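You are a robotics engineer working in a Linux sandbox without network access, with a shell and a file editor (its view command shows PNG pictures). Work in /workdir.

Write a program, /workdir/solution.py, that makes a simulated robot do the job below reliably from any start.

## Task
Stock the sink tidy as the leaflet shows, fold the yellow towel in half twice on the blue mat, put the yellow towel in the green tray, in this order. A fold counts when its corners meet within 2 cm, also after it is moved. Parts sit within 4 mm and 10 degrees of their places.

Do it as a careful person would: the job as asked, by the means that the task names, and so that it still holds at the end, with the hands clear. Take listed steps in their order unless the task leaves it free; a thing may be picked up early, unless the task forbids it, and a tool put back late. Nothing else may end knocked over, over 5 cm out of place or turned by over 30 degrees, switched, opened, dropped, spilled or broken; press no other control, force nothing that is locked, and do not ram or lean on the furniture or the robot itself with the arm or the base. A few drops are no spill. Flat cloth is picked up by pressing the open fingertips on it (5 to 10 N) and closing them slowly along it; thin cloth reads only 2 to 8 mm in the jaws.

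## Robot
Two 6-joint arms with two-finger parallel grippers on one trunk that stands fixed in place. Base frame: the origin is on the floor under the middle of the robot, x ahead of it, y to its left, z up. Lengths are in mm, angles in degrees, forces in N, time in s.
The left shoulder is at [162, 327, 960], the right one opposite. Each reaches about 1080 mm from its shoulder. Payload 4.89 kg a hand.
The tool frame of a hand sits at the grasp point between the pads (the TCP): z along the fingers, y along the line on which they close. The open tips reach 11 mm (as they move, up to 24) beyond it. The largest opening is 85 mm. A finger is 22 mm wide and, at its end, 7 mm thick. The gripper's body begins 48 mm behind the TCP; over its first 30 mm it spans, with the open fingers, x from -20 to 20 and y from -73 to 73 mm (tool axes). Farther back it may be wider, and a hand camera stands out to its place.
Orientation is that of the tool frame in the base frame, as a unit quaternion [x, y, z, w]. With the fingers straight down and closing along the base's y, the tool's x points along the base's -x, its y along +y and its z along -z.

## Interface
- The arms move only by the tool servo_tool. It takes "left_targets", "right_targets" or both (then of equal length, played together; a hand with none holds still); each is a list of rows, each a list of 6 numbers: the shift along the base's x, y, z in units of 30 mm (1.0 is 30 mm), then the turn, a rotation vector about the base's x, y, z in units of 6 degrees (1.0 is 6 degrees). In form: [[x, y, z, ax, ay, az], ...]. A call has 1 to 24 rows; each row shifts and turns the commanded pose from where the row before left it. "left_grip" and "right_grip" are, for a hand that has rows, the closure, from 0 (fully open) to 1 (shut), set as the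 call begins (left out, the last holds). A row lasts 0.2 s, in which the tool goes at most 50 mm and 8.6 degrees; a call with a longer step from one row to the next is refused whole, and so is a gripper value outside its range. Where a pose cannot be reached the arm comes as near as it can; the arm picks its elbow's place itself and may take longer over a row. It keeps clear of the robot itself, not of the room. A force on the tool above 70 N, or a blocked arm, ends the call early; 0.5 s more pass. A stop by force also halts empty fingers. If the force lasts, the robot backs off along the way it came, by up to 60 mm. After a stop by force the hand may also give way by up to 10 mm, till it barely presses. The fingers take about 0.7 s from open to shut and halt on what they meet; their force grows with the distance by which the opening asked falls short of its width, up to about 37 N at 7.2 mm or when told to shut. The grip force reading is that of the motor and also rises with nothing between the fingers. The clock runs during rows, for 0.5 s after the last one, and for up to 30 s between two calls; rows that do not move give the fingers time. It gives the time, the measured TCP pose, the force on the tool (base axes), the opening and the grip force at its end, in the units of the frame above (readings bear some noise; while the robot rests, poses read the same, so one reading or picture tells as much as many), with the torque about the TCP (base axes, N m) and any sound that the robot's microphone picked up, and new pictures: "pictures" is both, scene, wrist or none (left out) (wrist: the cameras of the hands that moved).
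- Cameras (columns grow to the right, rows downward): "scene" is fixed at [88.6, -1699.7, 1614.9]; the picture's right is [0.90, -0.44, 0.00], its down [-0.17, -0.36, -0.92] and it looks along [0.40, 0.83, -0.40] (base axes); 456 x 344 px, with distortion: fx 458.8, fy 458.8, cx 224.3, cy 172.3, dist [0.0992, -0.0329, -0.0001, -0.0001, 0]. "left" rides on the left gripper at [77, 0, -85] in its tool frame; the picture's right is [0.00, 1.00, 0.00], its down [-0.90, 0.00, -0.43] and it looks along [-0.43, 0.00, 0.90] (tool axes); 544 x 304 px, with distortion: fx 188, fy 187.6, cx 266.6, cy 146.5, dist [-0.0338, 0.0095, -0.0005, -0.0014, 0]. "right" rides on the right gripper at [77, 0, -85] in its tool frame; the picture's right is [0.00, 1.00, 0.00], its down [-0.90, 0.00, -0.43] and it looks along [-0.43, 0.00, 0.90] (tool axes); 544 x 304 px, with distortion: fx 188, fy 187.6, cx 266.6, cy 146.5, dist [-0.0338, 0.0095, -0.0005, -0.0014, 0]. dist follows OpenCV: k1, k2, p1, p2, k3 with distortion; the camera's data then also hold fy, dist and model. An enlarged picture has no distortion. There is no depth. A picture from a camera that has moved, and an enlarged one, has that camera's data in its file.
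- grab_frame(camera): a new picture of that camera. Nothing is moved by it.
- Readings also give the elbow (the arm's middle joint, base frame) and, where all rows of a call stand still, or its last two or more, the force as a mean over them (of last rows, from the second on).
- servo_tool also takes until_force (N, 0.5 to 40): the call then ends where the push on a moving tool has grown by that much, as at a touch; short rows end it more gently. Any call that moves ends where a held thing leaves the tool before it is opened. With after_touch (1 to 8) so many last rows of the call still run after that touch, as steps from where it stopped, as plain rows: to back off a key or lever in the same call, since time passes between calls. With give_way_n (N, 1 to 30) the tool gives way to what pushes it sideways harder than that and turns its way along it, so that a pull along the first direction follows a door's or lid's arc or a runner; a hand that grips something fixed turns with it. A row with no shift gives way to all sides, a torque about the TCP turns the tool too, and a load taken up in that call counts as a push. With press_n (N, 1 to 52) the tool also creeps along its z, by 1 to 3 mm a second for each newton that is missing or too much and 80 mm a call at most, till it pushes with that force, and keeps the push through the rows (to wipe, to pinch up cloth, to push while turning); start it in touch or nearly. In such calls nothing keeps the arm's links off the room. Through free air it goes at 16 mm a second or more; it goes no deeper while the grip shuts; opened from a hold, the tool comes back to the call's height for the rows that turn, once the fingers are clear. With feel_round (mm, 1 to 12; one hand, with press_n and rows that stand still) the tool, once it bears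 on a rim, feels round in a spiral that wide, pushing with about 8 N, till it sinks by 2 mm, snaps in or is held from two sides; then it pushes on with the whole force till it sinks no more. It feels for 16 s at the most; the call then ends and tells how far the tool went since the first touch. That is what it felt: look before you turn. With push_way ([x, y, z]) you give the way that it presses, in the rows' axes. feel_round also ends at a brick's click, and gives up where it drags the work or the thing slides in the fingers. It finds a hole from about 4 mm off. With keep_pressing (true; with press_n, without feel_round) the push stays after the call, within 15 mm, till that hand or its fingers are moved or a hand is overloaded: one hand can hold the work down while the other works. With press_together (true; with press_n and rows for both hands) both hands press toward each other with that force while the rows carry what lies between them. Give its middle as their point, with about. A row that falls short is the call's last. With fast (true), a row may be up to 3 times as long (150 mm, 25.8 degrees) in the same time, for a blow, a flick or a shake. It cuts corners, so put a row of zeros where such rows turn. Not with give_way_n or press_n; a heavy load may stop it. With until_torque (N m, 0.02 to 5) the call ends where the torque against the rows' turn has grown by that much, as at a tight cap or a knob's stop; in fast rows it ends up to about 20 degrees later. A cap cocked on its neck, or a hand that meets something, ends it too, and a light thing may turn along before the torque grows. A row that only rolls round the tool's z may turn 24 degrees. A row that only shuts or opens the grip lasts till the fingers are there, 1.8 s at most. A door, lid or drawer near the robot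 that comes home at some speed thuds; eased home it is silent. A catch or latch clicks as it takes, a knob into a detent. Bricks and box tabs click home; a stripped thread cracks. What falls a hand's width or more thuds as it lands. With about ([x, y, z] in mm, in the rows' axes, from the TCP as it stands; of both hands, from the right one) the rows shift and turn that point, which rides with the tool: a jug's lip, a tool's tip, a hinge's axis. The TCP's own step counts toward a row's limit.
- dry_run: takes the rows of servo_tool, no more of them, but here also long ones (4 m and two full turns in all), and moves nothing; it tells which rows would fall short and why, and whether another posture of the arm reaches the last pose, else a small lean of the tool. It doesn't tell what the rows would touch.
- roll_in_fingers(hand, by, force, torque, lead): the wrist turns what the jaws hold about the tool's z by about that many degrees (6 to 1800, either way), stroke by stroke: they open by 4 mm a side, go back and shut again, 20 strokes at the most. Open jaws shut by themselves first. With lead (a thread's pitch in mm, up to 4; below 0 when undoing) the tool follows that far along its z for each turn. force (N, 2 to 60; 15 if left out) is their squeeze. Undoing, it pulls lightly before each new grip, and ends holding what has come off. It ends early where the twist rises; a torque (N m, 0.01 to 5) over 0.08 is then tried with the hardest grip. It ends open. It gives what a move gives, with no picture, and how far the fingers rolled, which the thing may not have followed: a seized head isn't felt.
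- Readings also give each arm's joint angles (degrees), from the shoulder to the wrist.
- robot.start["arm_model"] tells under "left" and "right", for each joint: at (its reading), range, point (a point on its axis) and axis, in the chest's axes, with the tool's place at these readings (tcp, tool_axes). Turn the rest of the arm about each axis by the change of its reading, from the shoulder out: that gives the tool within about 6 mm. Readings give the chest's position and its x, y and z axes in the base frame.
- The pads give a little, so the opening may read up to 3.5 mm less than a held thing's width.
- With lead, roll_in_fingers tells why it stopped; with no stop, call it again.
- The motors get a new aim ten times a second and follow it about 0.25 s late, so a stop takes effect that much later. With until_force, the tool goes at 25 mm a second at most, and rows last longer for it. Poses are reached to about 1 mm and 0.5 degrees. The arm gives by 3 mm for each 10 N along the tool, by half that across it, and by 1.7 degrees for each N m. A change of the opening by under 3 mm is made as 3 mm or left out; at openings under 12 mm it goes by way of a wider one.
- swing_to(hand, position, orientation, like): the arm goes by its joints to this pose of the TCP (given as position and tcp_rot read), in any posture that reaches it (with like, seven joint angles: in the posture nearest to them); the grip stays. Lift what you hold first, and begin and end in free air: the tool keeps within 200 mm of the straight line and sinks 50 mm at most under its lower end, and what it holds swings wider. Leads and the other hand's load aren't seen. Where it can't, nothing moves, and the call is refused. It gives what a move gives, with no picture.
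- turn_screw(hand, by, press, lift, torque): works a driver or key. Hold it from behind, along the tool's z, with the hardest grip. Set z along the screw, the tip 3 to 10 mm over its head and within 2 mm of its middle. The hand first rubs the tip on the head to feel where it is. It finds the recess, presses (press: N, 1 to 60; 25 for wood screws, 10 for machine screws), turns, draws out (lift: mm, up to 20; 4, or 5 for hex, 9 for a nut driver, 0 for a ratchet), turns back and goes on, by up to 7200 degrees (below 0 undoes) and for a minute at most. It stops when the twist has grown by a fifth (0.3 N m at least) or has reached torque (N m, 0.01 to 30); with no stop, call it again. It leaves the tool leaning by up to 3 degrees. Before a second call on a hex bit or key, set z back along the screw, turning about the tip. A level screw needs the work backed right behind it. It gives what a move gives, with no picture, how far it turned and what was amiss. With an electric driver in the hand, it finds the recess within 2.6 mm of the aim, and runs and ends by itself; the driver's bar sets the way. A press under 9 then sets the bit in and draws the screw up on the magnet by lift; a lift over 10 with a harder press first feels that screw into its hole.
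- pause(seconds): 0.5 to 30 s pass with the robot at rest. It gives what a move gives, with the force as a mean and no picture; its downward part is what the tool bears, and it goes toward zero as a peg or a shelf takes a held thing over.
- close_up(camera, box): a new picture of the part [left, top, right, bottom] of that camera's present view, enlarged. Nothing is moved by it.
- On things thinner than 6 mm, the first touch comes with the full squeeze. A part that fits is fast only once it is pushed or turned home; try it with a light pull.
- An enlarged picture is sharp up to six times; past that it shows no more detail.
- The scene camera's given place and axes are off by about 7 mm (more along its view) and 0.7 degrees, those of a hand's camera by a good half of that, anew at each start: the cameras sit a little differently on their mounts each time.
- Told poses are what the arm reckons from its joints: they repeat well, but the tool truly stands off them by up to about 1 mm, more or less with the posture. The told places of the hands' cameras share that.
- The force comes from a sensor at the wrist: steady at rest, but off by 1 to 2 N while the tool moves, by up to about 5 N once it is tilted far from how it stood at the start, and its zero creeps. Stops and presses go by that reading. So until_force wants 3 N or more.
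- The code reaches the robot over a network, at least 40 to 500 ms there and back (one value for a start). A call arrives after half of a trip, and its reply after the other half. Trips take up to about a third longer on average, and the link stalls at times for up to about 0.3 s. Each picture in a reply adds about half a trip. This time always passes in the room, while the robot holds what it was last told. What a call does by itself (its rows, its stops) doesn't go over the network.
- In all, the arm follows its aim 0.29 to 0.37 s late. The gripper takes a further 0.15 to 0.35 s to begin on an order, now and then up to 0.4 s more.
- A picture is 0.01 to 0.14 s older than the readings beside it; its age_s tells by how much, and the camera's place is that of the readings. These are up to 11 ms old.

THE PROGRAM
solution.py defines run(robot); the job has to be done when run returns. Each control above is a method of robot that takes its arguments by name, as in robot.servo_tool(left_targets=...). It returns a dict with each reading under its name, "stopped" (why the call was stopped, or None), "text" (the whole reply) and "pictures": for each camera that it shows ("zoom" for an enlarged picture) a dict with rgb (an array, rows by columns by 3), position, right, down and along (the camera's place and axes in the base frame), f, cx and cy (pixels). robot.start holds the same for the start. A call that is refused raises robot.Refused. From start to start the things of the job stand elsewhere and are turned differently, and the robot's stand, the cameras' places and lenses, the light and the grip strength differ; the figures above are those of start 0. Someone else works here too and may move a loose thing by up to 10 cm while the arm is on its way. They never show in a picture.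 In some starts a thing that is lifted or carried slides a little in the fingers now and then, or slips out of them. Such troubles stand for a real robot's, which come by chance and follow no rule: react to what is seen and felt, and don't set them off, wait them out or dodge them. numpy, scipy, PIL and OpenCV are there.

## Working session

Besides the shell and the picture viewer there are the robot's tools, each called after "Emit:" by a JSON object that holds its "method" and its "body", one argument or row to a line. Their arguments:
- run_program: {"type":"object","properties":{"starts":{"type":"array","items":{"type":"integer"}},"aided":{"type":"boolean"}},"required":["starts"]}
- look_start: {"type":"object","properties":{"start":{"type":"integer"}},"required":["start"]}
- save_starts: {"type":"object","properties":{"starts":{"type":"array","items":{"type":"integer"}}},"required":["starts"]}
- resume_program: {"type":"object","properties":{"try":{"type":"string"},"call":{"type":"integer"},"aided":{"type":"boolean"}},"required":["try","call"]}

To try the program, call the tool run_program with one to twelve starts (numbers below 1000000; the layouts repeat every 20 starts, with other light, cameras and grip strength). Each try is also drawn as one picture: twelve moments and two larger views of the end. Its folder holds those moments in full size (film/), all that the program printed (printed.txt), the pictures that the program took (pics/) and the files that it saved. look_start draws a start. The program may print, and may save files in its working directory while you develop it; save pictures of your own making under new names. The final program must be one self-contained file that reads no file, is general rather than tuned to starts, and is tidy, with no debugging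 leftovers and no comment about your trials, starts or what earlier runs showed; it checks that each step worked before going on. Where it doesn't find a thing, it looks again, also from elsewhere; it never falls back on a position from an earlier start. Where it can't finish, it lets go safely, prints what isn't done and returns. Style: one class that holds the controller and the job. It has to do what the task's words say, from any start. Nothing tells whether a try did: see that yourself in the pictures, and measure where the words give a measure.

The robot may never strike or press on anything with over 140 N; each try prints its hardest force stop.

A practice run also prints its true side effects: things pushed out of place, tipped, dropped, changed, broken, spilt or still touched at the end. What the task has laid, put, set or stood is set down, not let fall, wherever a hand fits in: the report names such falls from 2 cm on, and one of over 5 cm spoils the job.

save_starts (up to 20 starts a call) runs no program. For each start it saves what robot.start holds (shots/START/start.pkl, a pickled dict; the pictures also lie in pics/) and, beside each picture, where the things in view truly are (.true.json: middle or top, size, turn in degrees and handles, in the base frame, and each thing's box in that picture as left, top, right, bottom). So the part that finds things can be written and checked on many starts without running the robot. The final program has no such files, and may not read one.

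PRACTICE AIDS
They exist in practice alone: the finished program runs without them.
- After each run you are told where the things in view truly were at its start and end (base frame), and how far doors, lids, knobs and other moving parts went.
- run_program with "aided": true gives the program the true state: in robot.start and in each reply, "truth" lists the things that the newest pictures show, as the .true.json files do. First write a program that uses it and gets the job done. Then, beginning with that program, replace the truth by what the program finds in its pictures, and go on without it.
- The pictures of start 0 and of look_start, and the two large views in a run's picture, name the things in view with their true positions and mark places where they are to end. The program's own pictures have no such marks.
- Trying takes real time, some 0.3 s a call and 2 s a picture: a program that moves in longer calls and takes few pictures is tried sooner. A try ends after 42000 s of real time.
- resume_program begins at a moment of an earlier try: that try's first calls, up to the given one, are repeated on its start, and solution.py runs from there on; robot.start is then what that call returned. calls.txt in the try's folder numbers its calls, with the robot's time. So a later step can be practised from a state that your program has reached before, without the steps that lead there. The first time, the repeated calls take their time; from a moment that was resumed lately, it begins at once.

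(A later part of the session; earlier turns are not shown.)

```bash
cd /workdir && cat src/motion.py src/job.py
```

```text
import numpy as np
from scipy.spatial.transform import Rotation as Rot

HANDS = ("left", "right")
SIDE = {"left": 1, "right": -1}
OTHER = {"left": "right", "right": "left"}
TABLE = 740.0
TIP = 24.0
DOWN = Rot.from_quat([0, 1, 0, 0])
STILL = [[0.0] * 6]
UP = np.array([0.0, 0.0, 1.0])


class Trouble(Exception):
    """A step did not go as planned."""


class Motion:
    # A pose is [x, y, z, yaw, lean x, lean y]: the place of the shut fingertips, the turn of the hand about
    # the vertical, and the angles by which the fingers point away from straight down.

    @staticmethod
    def heading(angle):
        return np.array([np.cos(np.radians(angle)), np.sin(np.radians(angle))])

    @staticmethod
    def bearing(v):
        return float(np.degrees(np.arctan2(v[1], v[0])))

    @staticmethod
    def near_turn(angle, near, period=360):
        return near + (angle - near + period / 2) % period - period / 2

    @staticmethod
    def unit(v):
        return np.asarray(v, float) / np.linalg.norm(v)

    @staticmethod
    def left_of(way):
        return np.array([-way[1], way[0]])

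    @staticmethod
    def pose(xy, z, yaw=0.0, lean=(0.0, 0.0)):
        return np.array([xy[0], xy[1], z, yaw, lean[0], lean[1]], float)

    @staticmethod
    def rotation(q):
        q = np.asarray(q)
        zero = np.zeros_like(q[..., 3])
        lean = Rot.from_rotvec(np.stack([q[..., 5], -q[..., 4], zero], -1), degrees=True)
        return lean * Rot.from_rotvec(np.stack([zero, zero, q[..., 3]], -1), degrees=True) * DOWN

    def posed(self, point, rot, rough):
        """The pose with this place and rotation, and a yaw near `rough`."""
        z = rot.apply(UP)
        lean = z[:2] / max(1e-9, np.hypot(*z[:2])) * np.degrees(np.arccos(np.clip(-z[2], -1, 1)))
        yaw = (self.rotation([0, 0, 0, 0, *lean]) * DOWN.inv()).inv() * rot * DOWN.inv()
        return np.r_[point, self.near_turn(yaw.as_rotvec(degrees=True)[2], rough), lean]

    def tipped(self, q, lean):
        """A pose tipped over by a further lean."""
        return self.posed(q[:3], self.rotation([0, 0, 0, 0, *lean]) * DOWN.inv() * self.rotation(q), q[3])

    def tool(self, hand):
        return Rot.from_quat(self.state[hand + "_tcp_rot"]), np.array(self.state[hand + "_position"])

    def where(self, hand):
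        (rot, tcp), joints = self.tool(hand), self.state[hand + "_joint angles"]
        return self.posed(tcp + TIP * rot.apply(UP), rot, (joints[6] - joints[0]) * SIDE[hand])

    def arm(self, hand, poses, gap):
        """Balls (centres, radii) that cover the arm at each pose, and how far it is from full stretch."""
        poses = np.atleast_2d(poses)
        axes = self.rotation(poses).as_matrix()
        z, side = axes[:, :, 2], SIDE[hand]
        tcp = poses[:, :3] - TIP * z
        base = np.array([60.0, 420.0 * side, 960.0])
        wrist = tcp - 242 * z
        reach = np.maximum(np.hypot(*(wrist - base)[:, :2].T), 140)
        turn = np.arctan2(*(wrist - base)[:, 1::-1].T) + side * np.arcsin(134 / reach)
        ahead = np.c_[np.cos(turn), np.sin(turn), 0 * turn]
        across = np.cross(UP, ahead)
        inward = -side * across
        link = np.cross(z, across)
        link /= np.linalg.norm(link, axis=1)[:, None]
        joint = wrist - 100 * link - 134 * inward
        span = np.linalg.norm(joint - base, axis=1)
        along = (joint - base) / span[:, None]
        short = np.clip(span, 60, 816)
        part = (425 ** 2 - 392 ** 2 + short ** 2) / (2 * short)
        elbow = base + along * part[:, None] + np.cross(along, across) * np.sqrt(np.maximum(425 ** 2 - part ** 2, 0))[:, None]
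        half = gap / 2
        body = [(0, s * y, back, r) for s in (1, -1) for y, back, r in
                ((half + 5, 5, 12), (half + 9, -20, 14), (half * 0.55 + 28, -52, 21), (32, -80, 21))]
        body += [(0, 0, -85, 34), (0, 0, -120, 40), (0, 0, -160, 42), (0, 0, -200, 42), (0, 0, -242, 44),
                 (0, 0, -265, 42), (77, 0, -95, 27), (50, 0, -115, 22)]
        body = np.array(body, float)
        balls = [tcp[:, None] + np.einsum("nij,kj->nki", axes, body[:, :3])]
        radii = list(body[:, 3])
        for start, end, count, radius in ((wrist - 120 * link, wrist - 40 * link, 3, 43),
                                          (joint - 15 * inward, joint + 90 * inward, 3, 43),
                                          (joint, elbow, 9, 44), (elbow, elbow + 140 * inward, 3, 62),
                                          (elbow + 138 * inward, base + 138 * inward, 7, 56)):
            balls.append(start[:, None] + (end - start)[:, None] * np.linspace(0, 1, count)[:, None])
            radii += [radius] * count
        twist = np.abs(poses[:, 3] - np.degrees(turn))
        return np.concatenate(balls, 1), np.array(radii), np.minimum(817 - span, 3 * (175 - twist))

    def room(self, hand, poses, gap):
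        """The least distance, at each pose, of the arm from the room's things, and from the end of its reach."""
        balls, radii, slack = self.arm(hand, poses, gap)
        balls, radii = balls[:, :-10], radii[:-10]
        free = (balls[:, :, 2] - radii - TABLE)[:, [2, 3, *range(6, len(radii))]].min(1)
        return np.minimum(free, (self.distance(balls) - radii).min(1)), slack

    def strain(self, hand, poses, gap):
        """A cost for poses that come near the room's things, or near the end of the arm's reach."""
        free, slack = self.room(hand, poses, gap)
        return 3 * max(0, 15 - slack.min()) + 3 * max(0, 6 - free.min())

    def distance(self, points):
        """How far points are from the things on the table."""
        least = np.full(points.shape[:-1], 999.0)
        for centre, angle, size, top in self.blocks.values():
            c, s = self.heading(angle)
            d = points[..., :2] - centre
            out = np.stack([np.abs(d @ [c, s]) - size[0] / 2, np.abs(d @ [-s, c]) - size[1] / 2, points[..., 2] - top], -1)
            least = np.minimum(least, np.linalg.norm(np.maximum(out, 0), axis=-1) + np.minimum(out.max(-1), 0))
        return least

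    def apart(self, left, right, gap):
        """The least distance between the arms for each pair of poses."""
        a, radii, _ = self.arm("left", left, gap)
        b = self.arm("right", right, gap)[0]
        square = (a * a).sum(-1)[:, :, None] + (b * b).sum(-1)[:, None] - 2 * a @ b.transpose(0, 2, 1)
        return (np.sqrt(np.maximum(square, 0)) - radii[:, None] - radii).min((1, 2))

    def servo(self, **order):
        self.state.update(self.robot.servo_tool(**order))
        return self.state

    def spread(self, ways, step, turn=8.2):
        """The poses, row by row, that lead the hands through their waypoints together."""
        rows = {hand: [self.where(hand)] for hand in ways}
        for goals in zip(*ways.values()):
            count = 1.0
            for hand, goal in zip(ways, goals):
                fine = np.linspace(rows[hand][-1], goal, 9)
                rots = self.rotation(fine)
                shifts = np.linalg.norm(np.diff(fine[:, :3] - TIP * rots.apply(UP), axis=0), axis=1)
                angles = np.degrees((rots[1:] * rots[:-1].inv()).magnitude())
                count = max(count, 8 * shifts.max() / step, 8 * angles.max() / turn)
            count = int(np.ceil(count))
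            for hand, goal in zip(ways, goals):
                rows[hand] += list(np.linspace(rows[hand][-1], goal, count + 1)[1:])
        return {hand: np.array(poses) for hand, poses in rows.items()}

    def move(self, ways, step=46, gap=None, rest=0, **options):
        """Leads each hand through its waypoints. Returns why the move was stopped, or None. It goes on where the
        robot only takes something to have left the fingers: the opening tells that better."""
        plan = self.spread(ways, step)
        while True:
            count = len(plan[next(iter(ways))]) - 1
            size = int(np.ceil((count + rest) / np.ceil((count + rest) / 24)))
            order = {} if gap is None else {hand + "_grip": max(0.0, 1 - gap / 85) for hand in ways}
            for hand, poses in plan.items():
                rots = self.rotation(poses)
                shifts = np.diff(poses[:, :3] - TIP * rots.apply(UP), axis=0) / 30
                turns = (rots[1:] * rots[:-1].inv()).as_rotvec(degrees=True) / 6
                order[hand + "_targets"] = (np.c_[shifts, turns].tolist() + STILL * rest)[:size]
            stopped = self.servo(**order, **options)["stopped"]
            if stopped and "left the tool" in stopped:
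                row = np.argmin(sum(np.linalg.norm(poses[:size + 1] - self.where(hand), axis=1) for hand, poses in plan.items()))
                plan = self.spread({hand: poses[min(row + 1, count):] for hand, poses in plan.items()}, step + 1)
            elif stopped:
                return stopped
            elif size < count:
                plan = {hand: poses[size:] for hand, poses in plan.items()}
            else:
                return "fell short" if max(np.linalg.norm((self.where(hand) - ways[hand][-1])[:3]) for hand in ways) > 15 else None

    def options(self, hand, q, way=None, gap=0.0, flip=False):
        """The best poses, with their costs, that lean a pose (along `way`, if one is given) or turn it by half turns
        till it is in reach and clear."""
        outward = self.unit(q[:2] - [60, 420 * SIDE[hand]])
        way, tilts = (outward, (0, -12, 12, -24, 24)) if way is None else (way, 0)
        lean, tilt, turn = (a.ravel() for a in np.meshgrid(np.arange(-36.0, 64, 4), tilts, np.arange(-360, 361, 180) if flip else 0))
        poses = q + np.c_[np.zeros((len(lean), 3)), turn, np.outer(lean, way) + np.outer(tilt, self.left_of(way))]
        free, slack = self.room(hand, poses, gap)
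        cost = np.abs(lean) + 1.3 * np.abs(tilt) + 4 * np.maximum(0, 13 - slack) + 4 * np.maximum(0, 14 - free)
        cost += flip * (np.abs(poses[:, 3]) + np.abs(poses[:, 3] - self.where(hand)[3])) / 30
        poses[:, :2] -= np.outer(np.clip(6 - slack, 0, 40), outward)
        best = np.argsort(cost)[:24]
        return poses[best], cost[best]

    def fit(self, wishes, gap=0.0, flip=False):
        """For {hand: (pose, way to lean)}: the best poses that also keep the arms apart."""
        (left, first), (right, second) = (self.options(hand, *wishes[hand], gap, flip) if hand in wishes else
                                          (self.where(hand)[None], np.zeros(1)) for hand in HANDS)
        i, j = np.indices((len(left), len(right))).reshape(2, -1)
        k = np.argmin(first[i] + second[j] + 2 * np.maximum(0, [[10], [22]] - self.apart(left[i], right[j], gap)).sum(0))
        return {hand: q for hand, q in zip(HANDS, (left[i[k]], right[j[k]])) if hand in wishes}

    def follow(self, wishes, **options):
        """Moves through a list of wishes as fit takes them."""
        steps = [self.fit(wish, options.get("gap") or 0.0) for wish in wishes]
        return self.move({hand: [step[hand] for step in steps] for hand in steps[0]}, **options)

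    def travel(self, hand, goal, gap, least=0.0):
        """Takes an empty hand to a pose: over the things on the table, clear of the other arm and no lower than `least`."""
        now, other = self.where(hand), self.where(OTHER[hand])
        home = self.unit([60, 420 * SIDE[hand]] - (now + goal)[:2] / 2)
        bow = np.array([0, 0.8, 1, 0.8, 0])
        plans = []
        for rise, wide in sorted(np.ndindex(10, 3), key=sum):
            z = max(least, min(now[2], goal[2])) + 35 * rise
            sloping = np.linspace(max(z, now[2]), max(z, goal[2]), 5)
            for heights in (sloping, sloping + 40 * bow, z):
                over = np.linspace(now, goal, 5) + 90 * wide * np.outer(bow, [*home, 0, 0, 0, 0])
                over[:, 2] = heights
                over = [q if slack > 8 else self.options(hand, q, None, gap)[0][0] for q, slack in zip(over, self.arm(hand, over, gap)[2])]
                way = np.array([now, *over, goal])
                poses = np.linspace(way[:-1], way[1:], 10, axis=1).reshape(-1, 6)
                free, slack = self.room(hand, poses[10:-10], gap)
                pair = (poses, other[None]) if hand == "left" else (other[None], poses)
                fault = max(0, 12 - free.min()) + max(0, 10 - self.apart(*pair, gap)[1:-1].min()) + max(0, 2 - slack.min())
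                plans.append((40 * fault + np.linalg.norm(np.diff(way[:, :3], axis=0), axis=1).sum(), way))
            if min(cost for cost, _ in plans) < np.abs(goal - now)[:3].sum() + 70 * (rise + wide):
                break
        way = min(plans, key=lambda plan: plan[0])[1]
        bends = np.abs(np.diff(way, 2, axis=0)).max(1) > 1e-6
        way = [q for q, before, bend in zip(way[1:], way, [*bends, True]) if bend and np.abs(q - before).max() > 1]
        self.must(self.move({hand: way or [goal]}, gap=gap, rest=1))

    @staticmethod
    def must(stopped):
        if stopped and "left the tool" not in stopped:
            raise Trouble("a move ended early: " + stopped)

    def azimuth(self, hand, point):
        """The yaw at which the wrist is in the middle of its range."""
        return self.bearing(point[:2] - [60, 420 * SIDE[hand]]) + 8 * SIDE[hand]

    def park(self, hand):
        """Takes an empty hand out of the way; first the other one, if that has come over to its side."""
        rests = {arm: self.pose((430, 470 * SIDE[arm]), 1090) for arm in HANDS}
        if np.linalg.norm((self.where(hand) - rests[hand])[:3]) > 30:
            for arm in (OTHER[hand], hand) if self.where(OTHER[hand])[1] * SIDE[hand] > 100 else (hand,):
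                self.travel(arm, rests[arm], self.state[arm + "_finger_gap"])

    def laden(self, hand):
        return self.state[hand + "_finger_gap"] > 0.5 and self.state[hand + "_grasp_force"] > 3

    def jaws(self, hands, gap, rows=1):
        order = {hand + "_targets": STILL * rows for hand in hands}
        self.servo(**order, **{hand + "_grip": max(0.0, 1 - gap / 85) for hand in hands})
from tidy import *
from cloth import *


class Job:
    """Stocks the sink tidy, folds the towel twice and lays it into the green tray."""

    def __init__(self, robot):
        self.robot, self.state = robot, dict(robot.start)
        self.mounts = {hand: (np.zeros(4), -1) for hand in HANDS}
        self.gains, self.blocks, self.parts, self.homes = {}, {}, {}, {}
        self.origin = self.back = self.aside = self.near = self.lane = self.tidy = self.stripes = None

    def work(self):
        steps = [("finding the things", self.survey), ("stocking the sink tidy", self.stock_tidy),
                 ("folding the towel", self.fold_towel), ("putting the towel into the green tray", self.put_in_tray)]
        try:
            while steps:
                steps[0][1]()
                del steps[0]
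        except (Trouble, self.robot.Refused) as trouble:
            print(f"Not done: {', '.join(name for name, _ in steps)} ({trouble}).")
        try:
            self.lay_off()
            for hand in HANDS:
                self.park(hand)
        except (Trouble, self.robot.Refused) as trouble:
            print(f"The hands could not be taken clear ({trouble}).")
```

```bash
cd /workdir && sed -n 435,495p src/cloth.py && cat dev6.py && cat tmp/sol_full.py
```

```text
                slack = np.clip(width - length, 1, 10)
                self.glide({hand: np.r_[q[:2], TABLE, q[3:]] for hand, q in now.items()}, -out, [(5, 50)], step=24)
                return place
            self.let_go(HANDS, way=way)
        raise Trouble("the towel's edge was not gripped at both ends")

    def release(self, poses, way, height=13):
        """Lets go of a held edge, and strokes its curl out along `way` as far as these poses, over any rim."""
        def clear(hand, q):
            balls, radii, _ = self.arm(hand, q + np.outer(np.arange(0, 40, 2), [0, 0, 1, 0, 0, 0]), 28)
            return q + [0, 0, 2 * np.argmax((self.distance(balls[:, [0, 4]]) - radii[0]).min(1) > -2), 0, 0, 0], None

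        self.jaws(poses, 28)
        self.must(self.follow([{hand: clear(hand, q + [*way * ahead, up, 0, 0, 0]) for hand, q in poses.items()}
                               for ahead, up in ((-20, height), (-4, height), (6, 50), (6, 90))], step=15, gap=28))

    def land(self, poses, way, inset):
        """Brings the held edge down on the one that faces `way`, and lets go."""
        self.glide(poses, way, [(-inset - 8, 27), (-inset, 13)], step=16, rest=1)
        self.release(poses, way)

    def draw_up(self, poses, way, length):
        """Hangs the held towel down before the table, and draws it up over the edge till its lower end lies flat
        at these poses."""
        brink = np.mean([self.depth(q) for q in poses.values()]) - BRINK
        clear = max(self.depth(q) for q in poses.values()) + 70
        self.glide(poses, way, [(clear - 150, 260), (clear - 50, 375), (clear, 380)], step=36, rest=3)
        self.glide(poses, way, [(clear, 290), (clear - 60, 275), (brink - 135, 235), (brink - 220, 160), (brink - 268, 70),
                                (-length, 45)], step=30)

    def shove(self, hand, start, end):
        """Slides the folded towel to the front. One open finger glides on the mat from one point to another, against
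        the closed edge; the other hovers over the cloth and keeps it from arching."""
        opening = 70
        wish = self.pose(start - self.back * opening / 2, TABLE - 2, self.bearing(self.aside), -self.back * self.tilt(8, opening))
        first = self.fit({hand: (wish, self.aside)}, opening, True)[hand]
        first[2] += 11 * abs(np.sin(np.radians(first[4:] @ self.aside)))
        last = first + [*(end - start), 0, 0, 0, 0]
        self.travel(hand, first + [0, 0, 50, 0, 0, 0], opening, TABLE + 70)
        self.must(self.move({hand: [first + [0, 0, 12, 0, 0, 0], first]}, step=16))
        self.must(self.move({hand: [first, first, last]}, step=8, rest=1, press_n=4, push_way=[0, 0, -1]))
        self.must(self.move({hand: [last + [*(4 * self.back), up, 0, 0, 0] for up in (8, 70)]}, step=24))

    def jut_out(self, hand, middle, side, width, jut):
        """Slides the folded towel by its back edge till its front corner on that side juts out so far over the table's
        edge. Returns its corners; those at the front that droop or are unclear are reckoned from the back ones."""
        slant = SLANT
        for attempt in range(5):
            rim, corners, flaws = self.find_quad(hand, middle, slant)
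            if not attempt:
                self.check_fold(corners, width)
            middle, edge = sum(corners.values()) / 4, corners[1, -side] - corners[1, side]
            slant = self.near_turn(self.bearing(edge) - self.bearing(self.aside), 0, 180)
            for j in (1, -1):
                if flaws[-1, j] > 12 or self.depth(corners[-1, j]) < BRINK:
                    corners[-1, j] = corners[1, j] - HALF * self.heading(self.bearing(self.back) + slant)
            lack = self.depth(corners[-1, side]) - BRINK + jut
            if lack < 5:
                return corners
            room = self.distance(np.c_[np.linspace(corners[-1, side], corners[1, side], 9), np.zeros(9)]).min()
            turn = np.clip((8 - side * slant) / 20, 0, 1)
"""cloth logging harness: uses truth only for printing"""
from dev5 import *
from cloth import *
from devlib import index
class CLog(Log):
    C=None
    def wf(s,p):
        p=np.atleast_2d(p); d=p[:,:2]-s.spot(0); return np.c_[d@s.back,d@s.aside,p[:,2:3]-741]
    def corners(s):
        t=[t for t in s.truth or [] if t['name']=='yellow towel']
        if t: s.C=np.array(t[0]['own_corners']); s.op=t[0]['lies_open']; return s.C
    def peek(s,tag,p=None,half=230):
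        if p is None: im=s.robot.grab_frame(camera='scene')['pictures']['scene']
        else:
            S=s.robot.start['pictures'].get('scene') or s.robot.grab_frame(camera='scene')['pictures']['scene']; u=s.project(S,np.array(p,float)); r=half*S['f']/np.linalg.norm(np.array(p)-S['position'])
            b=np.clip([u[0]-r,u[1]-r,u[0]+r,u[1]+r],0,[455,343,455,343]); im=s.robot.close_up(camera='scene',box=[int(x) for x in b])['pictures']['zoom']
        s.k+=1; cv2.imwrite(f'{s.k:03d}_{tag}.png',im['rgb'][:,:,::-1]); c=s.corners()
        if c is not None: s.say('PEEK',tag,I(s.wf(c)),s.op)
        return c
    def intool(s,h,c):
        q=s.where(h); return I(s.rotation(q).inv().apply(c-q[:3]))
    def find_corners(s,p,m,half):
        r=super().find_corners(p,m,half); c=s.corners(); o=[]
        for sc,pl in r[:3]:
            if c is None: o.append((round(float(sc),2),)); continue
            d=np.linalg.norm(c[:,:2]-pl[:2],axis=1); i=d.argmin(); o.append((round(float(sc),2),f'c{i}',round(d[i]),int(c[i,2]-741),I(pl[2:]-s.bearing(s.back))))
        s.say('CORN',sys._getframe(1).f_code.co_name,o,'c2',c is not None and I(s.wf(c[2])[0])); return r
    def servo(s,**o):
        r=super().servo(**o)
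        if 'press_n' in o:
            L=sys._getframe(2).f_locals
            s.say('   press',r['t'],[R1([s.where(h)[2]-TABLE,s.where(h)[4:]@L['grips'][h][1],r[h+'_finger_gap'],r[h+'_ft_force'][2],L['imbalance'](h)]) for h in L['grips']] if 'imbalance' in L else '')
        return r
    def pinch(s,grips,stages):
        r=super().pinch(grips,stages); s.say('PINCH',stages,{h[0]:(I(s.wf(s.where(h))[0]),I(s.where(h)[3:]),s.state[h+'_finger_gap']) for h in grips},'t',s.state['t'],'call',s.calls); return r
    def held(s,c,hands): return [(h[0],int(i),s.intool(h,c[i])) for h in hands for i in range(4) if np.linalg.norm(c[i]-s.where(h)[:3])<45]
    def glide(s,poses,way,path,**k):
        super().glide(poses,way,path,**k); who=sys._getframe(1).f_code.co_name
        if who=='lay_forward' and path==[(0,417)] or who=='put_in_tray' and path[0][0]<0:
            c=s.peek(who+('_hang' if path[-1][1]>100 else '_down'),[*s.spot(50),780] if len(poses)>1 else s.where(next(iter(poses)))[:3]-[0,0,60],300 if len(poses)>1 else 200); s.say('HELD',c is not None and s.held(c,poses),'t',s.state['t'],'call',s.calls)
    def find_end(s,hand,near,way,side,reach):
        r=super().find_end(hand,near,way,side,reach); c=s.corners(); f=sys._getframe(1)
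        while f.f_code.co_name in('sight_ends','<dictcomp>'): f=f.f_back
        p=near if r is None else r[0]
        s.say('END',f.f_code.co_name,hand[0],r is not None and (I(s.wf(p)[0]),round(r[1])),c is not None and [(i,I(s.wf(c[i])[0]-[*s.wf(p)[0],0])) for i in range(4) if np.linalg.norm(c[i,:2]-p)<60 and c[i,2]<775]); return r

    def find_tip(s,hand,near,way,reach=40,chord=22):
        r=super().find_tip(hand,near,way,reach,chord); c=s.corners(); who=sys._getframe(1).f_code.co_name; who=sys._getframe(2).f_code.co_name if who=='sight_ends' else who
        p=near if r is None else r[0]
        s.say('TIP',who,hand[0],r is not None and (I(s.wf(p)[0]),round(s.near_turn(r[1]-s.bearing(s.back),0)),round(r[2])),c is not None and [(i,I(s.wf(c[i])[0]-[*s.wf(p)[0],0])) for i in range(4) if np.linalg.norm(c[i,:2]-p)<60 and c[i,2]<785]); return r

    def stretch(s,hand,shift):
        f0=[s.state[h+'_ft_force'] for h in HANDS]; r=super().stretch(hand,shift); f1=[s.state[h+'_ft_force'] for h in HANDS]; c=s.peek('taut',(s.where('left')+s.where('right'))[:3]/2-[0,0,190])
        s.say('TAUT',round(r),R1((np.array(f1)-f0)[:,:2]@s.unit(shift)),c is not None and [(int(i),s.intool(h,c[i])) for h in HANDS for i in [np.linalg.norm(c-s.where(h)[:3],axis=1).argmin()]]); return r

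    def find_outlines(s,hand,middle,reach,whole=False):
        o=super().find_outlines(hand,middle,reach,whole); c=s.corners(); who=sys._getframe(1).f_code.co_name
        if c is not None and who not in('find_tip','find_end','sight_tail','<listcomp>'):
            D=lambda i,j: round(np.linalg.norm(c[i]-c[j]))
            s.say('SHEET',who,I(s.wf(c)),s.op,'d12,d03',D(1,2),D(0,3),'spread',max(D(i,j) for i in range(4) for j in range(4)),'t',s.state['t'],'call',s.calls)
        return o
    def lies_at(s,hand,spot):
        r=super().lies_at(hand,spot); c=s.corners(); s.say('LIES',r,{h[0]:s.state[h+'_finger_gap'] for h in HANDS},c is not None and I(s.wf(c)),'t',s.state['t'],'call',s.calls); return r
    def find_tray(s,hand):
        b=s.blocks['green tray']; super().find_tray(hand); a=s.blocks['green tray']; t=s.T.get('linen tray')
        s.say('TRAY',[(I(x[0]-t['top'][:2]),round((x[1]-t['yaw'])%180-90,1),I(x[2])) for x in (b,a)] if t else (b,a))
    def shot(s,tag,h):
        rot,tcp=s.tool(h); z=Sight.look(s,h,rot.apply([(55,80,60),(55,-80,60),(-10,70,-15),(-10,-70,-15)])+tcp)
        s.k+=1; cv2.imwrite(f'{s.k:03d}_{tag}.png',z['rgb'][::-1,::-1,::-1]); c=s.corners()
        s.say('SHOT',tag,c is not None and I(s.wf(c)),c is not None and s.held(c,[h]),s.state[h+'_finger_gap'],I(s.wf(s.where(h))[0]),'t',s.state['t'],'call',s.calls)
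    def scoop(s,hand,*a):
        try: return super().scoop(hand,*a)
        finally: s.shot('scoop',hand)
    def lay_off(s):
        s.peek('layoff'); s.say('LAYOFF',traceback.format_exc()[-200:].replace('\n',' ')); super().lay_off()
    def find_brink(s,p):
        o=s.spot(0); super().find_brink(p); s.say('BRINK',R1(o),R1(s.spot(0)),round(s.bearing(s.back),1),round(float(s.ct),2))
    def find_quad(s,*a):
        r=super().find_quad(*a); s.say('QUAD',sys._getframe(1).f_code.co_name,[I([*s.wf(p)[0],min(r[2][k],99)]) for k,p in r[1].items()]); return r
    def find_lane(s,*c):
        super().find_lane(*c); s.say('LANE',I(s.spot(140)))
    def sight_tail(s,tail,way):
        r=super().sight_tail(tail,way); c=s.corners()
        s.say('TAIL',{h[0]:I(s.wf(p)[0]) for h,p in r[0].items()},round(min(r[1],99),1),'ahead',[round((r[0][h]-tail[h])@way) for h in HANDS],c is not None and I(s.wf(c[:2]))); return r
import sys; sys.path.insert(0,'/workdir')
from dev6 import *
class Job(CLog,Motion,Sight,Tidy,Cloth): pass
def run(robot):
    j=Job(); j.setup(robot)
    j.survey()
    try: j.stock_tidy()
    except Exception as e:
        j.say('FAIL',repr(e)[:80],traceback.format_exc()[-900:]); print('FAIL',repr(e)[:90]); j.park('left')
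    try:
        j.fold_towel()
        j.put_in_tray()
    except Exception as e:
        j.say('FAIL',repr(e)[:80],traceback.format_exc()[-900:]); print('FAIL',repr(e)[:90])
    j.peek('end')
```

```bash
cd /workdir && cat dev5.py && cat tmp/sv.py && python3 tmp/sv.py 067
```

```text
"""logging harness: uses truth only for printing"""
import sys; sys.path[:0]=['/workdir','/workdir/src']
from tidy import *
import pickle,traceback
I=lambda a: np.round(a).astype(int).tolist()
R1=lambda a: np.round(a,1).tolist()
NM=dict(zip(PARTS,('small dish soap bottle','wooden palm brush','black sink stopper','blue scouring block','pink soap bar')))
class Spy:
    def __init__(s,robot,job): s.r=robot; s.job=job; s.start=robot.start; s.Refused=robot.Refused
    def __getattr__(s,k):
        def f(**a):
            r=getattr(s.r,k)(**a); s.job.calls+=1
            for t in r.get('truth') or []: s.job.T[t['name']]=t
            if r.get('truth') is not None and r.get('pictures'): s.job.truth=r['truth']
            if k=='servo_tool' and (r['stopped'] or 'feel_round' in a or 'sound' in r['text'] or 'reach' in r['text']):
                s.job.say('   !',r['t'],(r['stopped'] or '')[:70],[l[:200] for l in r['text'].split('\n') if not l.startswith(('left_','right_','t:','chest','left joints','right joints','stopped'))][:4])
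            return r
        return f
class Log:
    def setup(s,robot):
        s.calls=0; s.T={}; s.k=0; s.truth=None; s.log=open('log.txt','w'); s.robot=Spy(robot,s); s.state=dict(robot.start); s.blocks={}; s.parts={}; s.homes={}; s.mounts={h:(np.zeros(4),-1) for h in HANDS}; s.gains={}
    def say(s,*a): print(*a,file=s.log,flush=True)
    def look(s,hand,points=None,raw=False):
        p=super().look(hand,points,raw); s.k+=1; who=sys._getframe(1).f_code.co_name
        f=sys._getframe(1)
        while who in('close_look','look_down','find_outlines','<listcomp>','find_tip','sight_ends','find_end','lies_at','<dictcomp>'): f=f.f_back; who=f.f_code.co_name
        name=f'{s.k:03d}_{who}{hand[0]}'; p['name']=name
        pickle.dump({'pic':p,'state':{k:v for k,v in s.state.items() if k not in('pictures','arm_model')},'truth':s.truth,'me':{k:v for k,v in vars(s).items() if k in('near','back','aside','origin','blocks','tidy','parts','lane','gains','mounts')}},open(name+'.pkl','wb'))
        s.say(' pic',name,'call',s.calls); return p
    def move(s,ways,step=46,gap=None,**k):
        P=s.spread(ways,step); n=len(next(iter(P.values()))); g=gap if gap is not None else 30
        w=[(h[0],I([x.min() for x in s.room(h,P[h],g)])) for h in P]; ap=s.apart(*[P[h] if h in P else np.repeat(s.where(h)[None],n,0) for h in HANDS],g).min()
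        r=super().move(ways,step,gap,**k); e=R1([np.linalg.norm((s.where(h)-ways[h][-1])[:3]) for h in ways])
        s.say('  mv',sys._getframe(1).f_code.co_name,s.state['t'],{h[0]:I(ways[h][-1]) for h in ways},w,'ap',round(ap),'err',e,'gap',[s.state[h+'_finger_gap'] for h in HANDS],(r or '')[:40])
        return r
    def err(s,name,place,add=0):
        t=s.T.get(name)
        if t is None or place is None: return place if place is None else I(place)
        d=place[:2]-t['centre'][:2]; a=s.heading(s.T['white sink tidy']['yaw']+90) if 'white sink tidy' in s.T else np.array([1,0])
        return R1([d@a,d@[-a[1],a[0]],(place[2]-t['yaw']-90+90)%180-90])
    def find_upright(s,picture,name,near,reach,foot=FOOT):
        r=super().find_upright(picture,name,near,reach,foot); s.say('   part',name,s.err(NM[name],r[1]),'merit',round(float(r[0]),2)); return r
    def find_lying(s,picture,name,near,reach):
        r=super().find_lying(picture,name,near,reach); t=s.T.get(NM[name],{}); s.say('   lying',name,s.err(NM[name],r[1]),I(r[1]),'merit',round(float(r[0]),2),'tilt',t.get('tilt'),t.get('foot_top_z')); return r
    def find_tidy(s,*a):
        r=super().find_tidy(*a); s.say('   tidy',s.err('white sink tidy',r),'score',round(float(s.ct),2)); return r
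    def see_socket(s,name,picture):
        try: super().see_socket(name,picture)
        finally:
            t=s.T.get('white sink tidy'); a=s.heading(t['yaw']+90); d=s.socket(name)[:2]-t['centre'][:2]
            s.say('   socket',name,R1([d@a-PARTS[name][5],d@[-a[1],a[0]],(s.tidy[2]-t['yaw'])%180-90]),round(float(s.ct),2))
    def survey(s):
        super().survey(); s.say('survey back',np.round(s.back,3),'origin',I(s.origin),{k:(I(v[0]),round(v[1]),I(v[2])) for k,v in s.blocks.items() if isinstance(k,str)},'')
    def take(s,name,hand):
        r=super().take(name,hand); s.say('TOOK',name,r,s.state[hand+'_finger_gap'],s.state[hand+'_grasp_force']); return r
    def jaws(s,hands,gap,rows=1):
        super().jaws(hands,gap,rows); s.say('  jaws',gap,[(s.state[h+'_finger_gap'],s.state[h+'_grasp_force']) for h in hands])
    def bias(s):
        s.nb=getattr(s,'nb',0)+1; b=3*s.heading(s.nb*100); s.say('BIAS',R1(b)); return np.r_[b,0,0,0,0]
    def seated(s,name,hand):
        r=super().seated(name,hand); t=s.T.get(NM[name]); w=s.T.get('white sink tidy')
        if t and w:
            a=s.heading(w['yaw']+90); d=np.array(t['centre'][:2])-w['centre'][:2]; s.say('SEATED',name,r,R1([d@a-PARTS[name][5],d@[-a[1],a[0]]]),t['foot_top_z'],t['tilt'],'t',s.state['t'])
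        return r
    def snap(s,*a):
        r=super().snap(*a); s.ct=r[1]; return r
    def calibrate(s,hand):
        super().calibrate(hand); s.say('   mount',hand,R1(s.mounts[hand][0]),round(float(s.mounts[hand][1]),2),round(float(s.ct),2))
import sys,re,ast,glob,numpy as np
for run in sys.argv[1:]:
  for f in sorted(glob.glob(f'runs/{run}*/log.txt')):
    L=open(f).read().split('\n'); print(f[5:-8]); H=None; n=0
    for i,l in enumerate(L):
        if l.startswith('QUAD jut_out'):
            q=np.array(ast.literal_eval(l[13:])); sh=[x for x in L[i-3:i] if x.startswith('SHEET')]
            if not sh: continue
            c=np.array(ast.literal_eval(re.search(r'\[\[.*?\]\]',sh[-1]).group(0))); half=q[0,1]-q[1,1]>220
            e=q[0,:2]-q[1,:2]; sl=round(np.degrees(np.arctan2(-e[0],e[1])))
            if half: H=c,q; print('  H slant',sl,'c2-c1',(c[2]-c[1]).tolist(),'c3-c0',(c[3]-c[0]).tolist(),'c0',c[0].tolist()); continue
            if n<3: print('  Q slant',sl,'back',q[1].tolist(),'c1',c[1].tolist(),'c2,3,0',[(c[k]-c[1]).tolist() for k in (2,3,0)],*(('drag',(c[1]-H[0][1])[:2].tolist(),(q[1]-H[1][1])[:2].tolist()) if H else ()))
            H=None; n+=1
067_start385
  H slant 10 c2-c1 [4, 1, 16] c3-c0 [7, -15, 4] c0 [-45, 142, -3]
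  Q slant 16 back [214, -115, 9] c1 [17, -169, 0] c2,3,0 [[-2, -2, 2], [8, 5, 17], [4, 0, 22]] drag [10, -21] [8, -1]
  Q slant 14 back [166, -113, 7] c1 [-29, -159, -4] c2,3,0 [[-2, -2, 1], [3, 0, 15], [-2, -2, 18]]
  Q slant 12 back [160, -116, 8] c1 [-31, -156, -12] c2,3,0 [[-2, -2, 0], [-3, -1, 16], [-8, -3, 17]]
067_start386
  H slant 12 c2-c1 [-1, -3, 6] c3-c0 [-1, -12, 4] c0 [-45, 149, -13]
  Q slant 12 back [208, -113, 4] c1 [11, -150, 1] c2,3,0 [[-2, -4, 2], [2, 0, 9], [0, 0, 11]] drag [0, -10] [2, -11]
  Q slant 6 back [162, -120, 5] c1 [-34, -135, -7] c2,3,0 [[-3, -4, 1], [-2, -2, 7], [-4, 0, 7]]
067_start389
  H slant 10 c2-c1 [-2, -2, 2] c3-c0 [-1, -10, 5] c0 [-45, 146, -8]
  Q slant 9 back [212, -104, 2] c1 [10, -143, 1] c2,3,0 [[-2, -1, 2], [-4, 4, 9], [-5, 6, 10]] drag [3, 2] [4, 1]
  Q slant -3 back [165, -129, 7] c1 [-33, -128, 0] c2,3,0 [[-2, -2, 2], [-3, 4, 10], [-4, 6, 11]]
067_start395
  H slant 11 c2-c1 [0, -3, 2] c3-c0 [1, -12, 3] c0 [-45, 146, -7]
  Q slant 15 back [218, -117, 11] c1 [22, -159, 0] c2,3,0 [[-2, -3, 1], [6, -10, 17], [-7, -3, 12]] drag [14, -13] [7, -5]
  Q slant 12 back [173, -114, 11] c1 [-21, -150, 0] c2,3,0 [[-2, -3, 1], [6, -10, 17], [-7, -3, 12]]
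  Q slant 13 back [173, -114, 10] c1 [-21, -150, 0] c2,3,0 [[-2, -3, 1], [6, -10, 17], [-7, -3, 12]]
067_start402
  H slant 8 c2-c1 [53, 4, -6] c3-c0 [53, -7, 27] c0 [-49, 147, -6]
  H slant 8 c2-c1 [53, 4, -6] c3-c0 [55, -3, 30] c0 [-47, 145, -10]
  H slant 8 c2-c1 [53, 4, -6] c3-c0 [54, -2, 32] c0 [-46, 144, -12]
  Q slant 9 back [198, -125, 5] c1 [-4, -145, 2] c2,3,0 [[59, 6, 1], [77, 69, 0], [2, -6, 4]] drag [2, -3] [6, -9]
  Q slant 0 back [164, -137, 5] c1 [-37, -128, -2] c2,3,0 [[59, -2, 5], [85, 57, 4], [0, -5, 2]]
  Q slant 0 back [164, -136, 4] c1 [-36, -126, -3] c2,3,0 [[60, -4, 7], [84, 55, 5], [-1, -2, 1]]
067_start404
067_start410
  H slant 11 c2-c1 [2, -4, 11] c3-c0 [2, -17, 2] c0 [-46, 147, -5]
  Q slant 11 back [212, -121, 6] c1 [11, -148, 0] c2,3,0 [[-2, -5, 2], [4, -9, 7], [0, -9, 8]] drag [4, -4] [4, -12]
  Q slant -2 back [160, -142, 6] c1 [-38, -127, -5] c2,3,0 [[-3, -4, 1], [0, -9, 10], [-4, -8, 10]]
067_start412
  H slant 12 c2-c1 [4, -2, 12] c3-c0 [1, -12, 2] c0 [-48, 149, -9]
  Q slant 12 back [213, -105, 5] c1 [13, -146, 0] c2,3,0 [[-1, -2, 2], [8, -5, 9], [6, -5, 11]] drag [5, -4] [3, -1]
  Q slant 2 back [170, -130, 7] c1 [-34, -132, 0] c2,3,0 [[-2, -2, 1], [7, -6, 9], [5, -6, 11]]
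  Q slant 1 back [165, -131, 6] c1 [-37, -130, -4] c2,3,0 [[-2, -3, 1], [5, -7, 11], [3, -7, 13]]
067_start414
  H slant 10 c2-c1 [-5, -3, 6] c3-c0 [-1, -14, 0] c0 [-46, 151, -9]
  Q slant 10 back [205, -119, 3] c1 [8, -146, 0] c2,3,0 [[-4, -4, 2], [-3, -4, 8], [-3, -6, 10]] drag [5, -5] [5, -8]
  Q slant -1 back [161, -138, 4] c1 [-34, -129, -3] c2,3,0 [[-5, -3, 0], [-5, -3, 8], [-5, -5, 10]]
067_start416
  H slant 11 c2-c1 [16, 3, 17] c3-c0 [2, -17, 2] c0 [-44, 146, -6]
  Q slant 21 back [217, -109, 9] c1 [24, -176, 0] c2,3,0 [[0, -3, 2], [4, -3, 12], [3, -5, 15]] drag [16, -31] [8, 2]
  Q slant 20 back [170, -106, 9] c1 [-20, -171, 0] c2,3,0 [[-1, -3, 1], [2, -4, 10], [0, -6, 13]]
  Q slant 19 back [165, -110, 8] c1 [-26, -169, -3] c2,3,0 [[-1, -3, 1], [0, -4, 11], [-2, -6, 13]]
067_start417
  H slant 9 c2-c1 [-2, 1, 4] c3-c0 [10, -14, 25] c0 [-39, 173, -1]
  Q slant 19 back [219, -84, 2] c1 [23, -151, 0] c2,3,0 [[-2, 2, 1], [4, 1, 12], [-1, 7, 10]] drag [16, -32] [9, 7]
  Q slant 8 back [173, -110, 4] c1 [-29, -136, -3] c2,3,0 [[-1, 1, 1], [1, 1, 14], [-1, 7, 10]]
  Q slant 7 back [171, -113, 3] c1 [-30, -136, -5] c2,3,0 [[-2, 2, 0], [-1, 1, 14], [-2, 7, 11]]
067_start418
  H slant 9 c2-c1 [-2, -3, 11] c3-c0 [0, -13, 4] c0 [-43, 150, -8]
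  Q slant 10 back [204, -118, 4] c1 [7, -148, 0] c2,3,0 [[-3, -4, 2], [1, -3, 8], [-1, -2, 10]] drag [4, -6] [1, -8]
  Q slant 1 back [167, -135, 2] c1 [-31, -133, 0] c2,3,0 [[-4, -3, 1], [0, -3, 8], [-2, -2, 9]]
```

```bash
cd /workdir && for s in 385 395 416 417 386 389 410 412 414 418; do echo == $s; f=runs/067_start$s/log.txt; grep -E "SHOT scoop" $f | head -1 | cut -c1-200; awk '/SHOT scoop/{n++} n==1' $f | grep -E "PINCH|mv follow|jaws" | tail -5 | cut -c1-190; done
```

```text
== 385
SHOT scoop [[-29, 126, 40], [7, -148, 5], [11, -147, 21], [-25, 112, 31]] [('l', 0, [3, 1, -25]), ('l', 3, [2, -1, -8])] 3.2 [-22, 106, 25] t 268.0 call 149
  mv follow 292.1 {'l': [626, -314, 797, 10, 2, -3], 'r': [792, -275, 797, 10, -12, -2]} [('l', [23, 13]), ('r', [34, 95])] ap 16 err [0.4, 0.7] gap [3.2, 7.1] 
  mv follow 294.2 {'l': [634, -359, 753, 10, 9, -13], 'r': [799, -318, 753, 10, -4, -1]} [('l', [56, 12]), ('r', [51, 113])] ap 22 err [1.0, 0.4] gap [3.2, 7.1] 
  jaws 28 [(28.1, 0.1), (28.1, 0.1)]
  mv follow 298.8 {'l': [642, -406, 830, 10, 14, -20], 'r': [807, -365, 830, 10, 0, 0]} [('l', [48, 13]), ('r', [19, 160])] ap 23 err [0.4, 0.3] gap [28.1, 28.1] 
  jaws 0 [(4.1, 26.7)]
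== 395
SHOT scoop [[-33, 124, 42], [9, -146, 3], [8, -149, 5], [-28, 114, 36]] [('l', 0, [7, 1, -29]), ('l', 3, [3, -1, -17])] 3.3 [-22, 102, 24] t 346.9 call 157
PINCH (2, 50) {'r': ([141, 136, 0], [11, 1, -7], 5.9)} t 373.5 call 169
  mv follow 378.2 {'l': [626, -108, 797, 11, 0, 0], 'r': [796, -65, 797, 11, -11, -5]} [('l', [24, 147]), ('r', [25, 26])] ap 17 err [0.2, 3.4] gap [3.3, 5.9] 
  mv follow 381.0 {'l': [633, -153, 753, 11, 0, 0], 'r': [804, -108, 753, 11, -11, -5]} [('l', [68, 116]), ('r', [14, 46])] ap 24 err [2.1, 0.8] gap [3.3, 5.9] 
  jaws 28 [(28.4, 0.1), (28.1, 0.1)]
  mv follow 387.2 {'l': [641, -200, 830, 11, 0, 0], 'r': [813, -155, 830, 11, -11, -4]} [('l', [68, 65]), ('r', [-1, 57])] ap 28 err [3.5, 3.7] gap [28.4, 28.1] 
== 416
SHOT scoop [[-31, 129, 41], [8, -145, 6], [24, -142, 22], [-31, 115, 32]] [('l', 0, [4, 2, -30]), ('l', 3, [7, 0, -13])] 2.8 [-23, 106, 24] t 288.2 call 163
  mv follow 313.1 {'l': [626, -336, 797, 10, 5, -6], 'r': [793, -296, 797, 10, -8, -1]} [('l', [22, 14]), ('r', [46, 85])] ap 21 err [0.6, 1.7] gap [2.8, 6.4] 
  mv follow 315.1 {'l': [633, -381, 753, 10, 12, -16], 'r': [801, -338, 753, 10, -4, 0]} [('l', [47, 14]), ('r', [56, 137])] ap 23 err [0.6, 0.2] gap [2.8, 6.4] 
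  jaws 28 [(27.6, 0.0), (28.4, 0.1)]
  mv follow 319.4 {'l': [642, -428, 830, 10, 18, -26], 'r': [810, -386, 830, 10, 0, 0]} [('l', [29, 21]), ('r', [20, 162])] ap 31 err [0.6, 0.7] gap [28.0, 28.4] 
  jaws 0 [(3.6, 43.6)]
== 417
SHOT scoop [[-13, 154, 38], [7, -119, 4], [5, -117, 8], [-17, 150, 38]] [('l', 0, [-5, 1, -23]), ('l', 3, [0, -1, -20])] 2.7 [-15, 134, 25] t 339.9 call 162
PINCH (2, 50) {'r': ([152, 158, 0], [8, 1, -7], 7.3)} t 362.1 call 173
  mv follow 366.7 {'l': [624, -162, 797, 8, 0, 0], 'r': [796, -130, 797, 8, -11, -4]} [('l', [23, 110]), ('r', [28, 52])] ap 17 err [0.5, 2.7] gap [2.7, 7.3] 
  mv follow 369.0 {'l': [629, -207, 753, 8, 0, 0], 'r': [803, -172, 753, 8, -11, -4]} [('l', [68, 78]), ('r', [65, 71])] ap 26 err [5.2, 0.8] gap [3.2, 7.3] 
  jaws 28 [(28.1, 0.1), (28.4, 0.1)]
  mv follow 375.1 {'l': [636, -255, 830, 8, 0, 0], 'r': [810, -220, 830, 8, -12, -3]} [('l', [68, 28]), ('r', [44, 79])] ap 26 err [7.7, 1.0] gap [28.1, 28.4] 
== 386
SHOT scoop [[-38, 130, 39], [11, -140, 12], [10, -143, 18], [-39, 127, 38]] [('r', 0, [-3, -1, -25]), ('r', 3, [-4, 0, -22])] 2.7 [-31, 111, 24] t 263.2 call 150
  mv follow 288.5 {'l': [727, -61, 797, -78, 0, 0], 'r': [773, -230, 797, -78, 0, 0]} [('l', [32, 99]), ('r', [22, 183])] ap 32 err [1.5, 0.5] gap [7.1, 2.7] 
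  mv follow 290.6 {'l': [769, -53, 753, -78, 0, 0], 'r': [819, -222, 753, -78, 0, 0]} [('l', [66, 73]), ('r', [33, 142])] ap 34 err [0.5, 0.9] gap [7.1, 2.7] 
  jaws 28 [(27.9, 0.0), (27.5, 0.2)]
  mv follow 294.8 {'l': [816, -43, 830, -78, 0, 0], 'r': [866, -212, 830, -78, 0, 0]} [('l', [30, 29]), ('r', [19, 83])] ap 35 err [0.5, 0.3] gap [27.9, 27.5] 
  jaws 0 [(4.0, 29.9)]
== 389
SHOT scoop [[-34, 126, 34], [7, -145, 4], [5, -147, 6], [-36, 124, 34]] [('l', 0, [9, 0, -16]), ('l', 3, [11, -1, -15])] 2.4 [-23, 115, 24] t 411.4 call 234
  mv follow 438.6 {'l': [621, -182, 797, 10, 0, 0], 'r': [793, -143, 797, 10, -11, -4]} [('l', [22, 97]), ('r', [53, 46])] ap 17 err [1.7, 3.0] gap [2.4, 7.1] 
  mv follow 441.3 {'l': [627, -228, 753, 10, 0, 0], 'r': [800, -185, 753, 10, -11, -4]} [('l', [68, 64]), ('r', [65, 78])] ap 27 err [1.7, 1.8] gap [2.7, 7.1] 
  jaws 28 [(27.5, 0.1), (28.1, 0.0)]
  mv follow 447.0 {'l': [636, -275, 830, 10, 3, -3], 'r': [809, -233, 830, 10, -12, -3]} [('l', [68, 31]), ('r', [64, 83])] ap 25 err [4.7, 4.0] gap [27.5, 28.1] 
  jaws 0 [(4.4, 22.9)]
== 410
SHOT scoop [[-34, 129, 42], [7, -144, 3], [9, -148, 14], [-31, 125, 39]] [('l', 0, [4, 0, -28]), ('l', 3, [2, 0, -23])] 2.5 [-25, 108, 25] t 257.5 call 145
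  mv follow 280.2 {'l': [624, -274, 797, 11, 0, 0], 'r': [794, -231, 797, 11, -12, -3]} [('l', [23, 27]), ('r', [39, 79])] ap 17 err [0.7, 2.2] gap [2.5, 6.5] 
  mv follow 282.3 {'l': [631, -319, 753, 11, 5, -6], 'r': [802, -273, 753, 11, -8, -2]} [('l', [63, 16]), ('r', [67, 102])] ap 20 err [0.6, 0.3] gap [2.5, 6.5] 
  jaws 28 [(28.4, 0.1), (28.4, 0.0)]
  mv follow 286.7 {'l': [640, -366, 830, 11, 9, -13], 'r': [811, -320, 830, 11, -4, -1]} [('l', [56, 13]), ('r', [67, 130])] ap 27 err [0.2, 0.1] gap [28.4, 28.4] 
  jaws 0 [(5.0, 11.4)]
== 412
SHOT scoop [[-36, 128, 41], [8, -142, 3], [12, -144, 15], [-35, 125, 39]] [('l', 0, [6, 0, -27]), ('l', 3, [5, -1, -23])] 2.3 [-26, 108, 24] t 268.5 call 157
  mv follow 292.1 {'l': [627, -185, 797, 12, 0, 0], 'r': [794, -140, 797, 12, -11, -4]} [('l', [23, 92]), ('r', [35, 18])] ap 20 err [0.3, 2.0] gap [2.3, 7.2] 
  mv follow 294.4 {'l': [635, -229, 753, 12, 0, 0], 'r': [803, -183, 753, 12, -11, -4]} [('l', [68, 57]), ('r', [44, 76])] ap 26 err [0.5, 0.3] gap [2.3, 7.2] 
  jaws 28 [(27.6, 0.1), (27.9, 0.0)]
  mv follow 298.7 {'l': [645, -276, 830, 12, 3, -3], 'r': [813, -230, 830, 12, -12, -3]} [('l', [67, 24]), ('r', [11, 78])] ap 20 err [0.9, 0.6] gap [27.6, 27.9] 
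  jaws 0 [(5.2, 5.9)]
== 414
SHOT scoop [[-31, 135, 42], [3, -141, 3], [-2, -144, 9], [-36, 127, 38]] [('l', 0, [-2, 1, -30]), ('l', 3, [5, 0, -22])] 2.7 [-28, 111, 25] t 281.2 call 159
  mv follow 305.1 {'l': [615, -184, 797, 10, 0, 0], 'r': [786, -145, 797, 10, -11, -4]} [('l', [22, 100]), ('r', [51, 51])] ap 17 err [1.0, 2.9] gap [2.7, 6.7] 
  mv follow 307.2 {'l': [621, -230, 753, 10, 0, 0], 'r': [793, -188, 753, 10, -11, -4]} [('l', [68, 67]), ('r', [65, 86])] ap 27 err [1.2, 0.7] gap [2.7, 6.7] 
  jaws 28 [(27.5, 0.1), (27.9, 0.1)]
  mv follow 311.7 {'l': [629, -277, 830, 10, 3, -3], 'r': [801, -235, 830, 10, -12, -3]} [('l', [68, 21]), ('r', [47, 91])] ap 20 err [0.9, 0.7] gap [27.5, 27.9] 
  jaws 0 [(4.4, 25.1)]
== 418
SHOT scoop [[-27, 131, 39], [3, -142, 2], [1, -145, 12], [-28, 126, 36]] [('r', 0, [0, 0, -23]), ('r', 3, [-2, 1, -17])] 2.4 [-24, 114, 25] t 262.9 call 146
  mv follow 287.8 {'l': [732, -62, 797, -81, 0, 0], 'r': [769, -234, 797, -81, 0, 0]} [('l', [43, 94]), ('r', [23, 188])] ap 27 err [1.7, 1.0] gap [6.6, 2.4] 
  mv follow 290.1 {'l': [775, -55, 753, -81, 0, 0], 'r': [815, -229, 753, -81, 0, 0]} [('l', [68, 67]), ('r', [68, 147])] ap 35 err [0.6, 3.4] gap [6.6, 2.4] 
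  jaws 28 [(27.6, 0.0), (28.3, 0.1)]
  mv follow 295.4 {'l': [822, -48, 830, -81, 0, 0], 'r': [863, -222, 830, -81, 0, 0]} [('l', [53, 21]), ('r', [68, 88])] ap 38 err [0.4, 4.5] gap [27.6, 28.3] 
  jaws 0 [(3.8, 41.4)]
```

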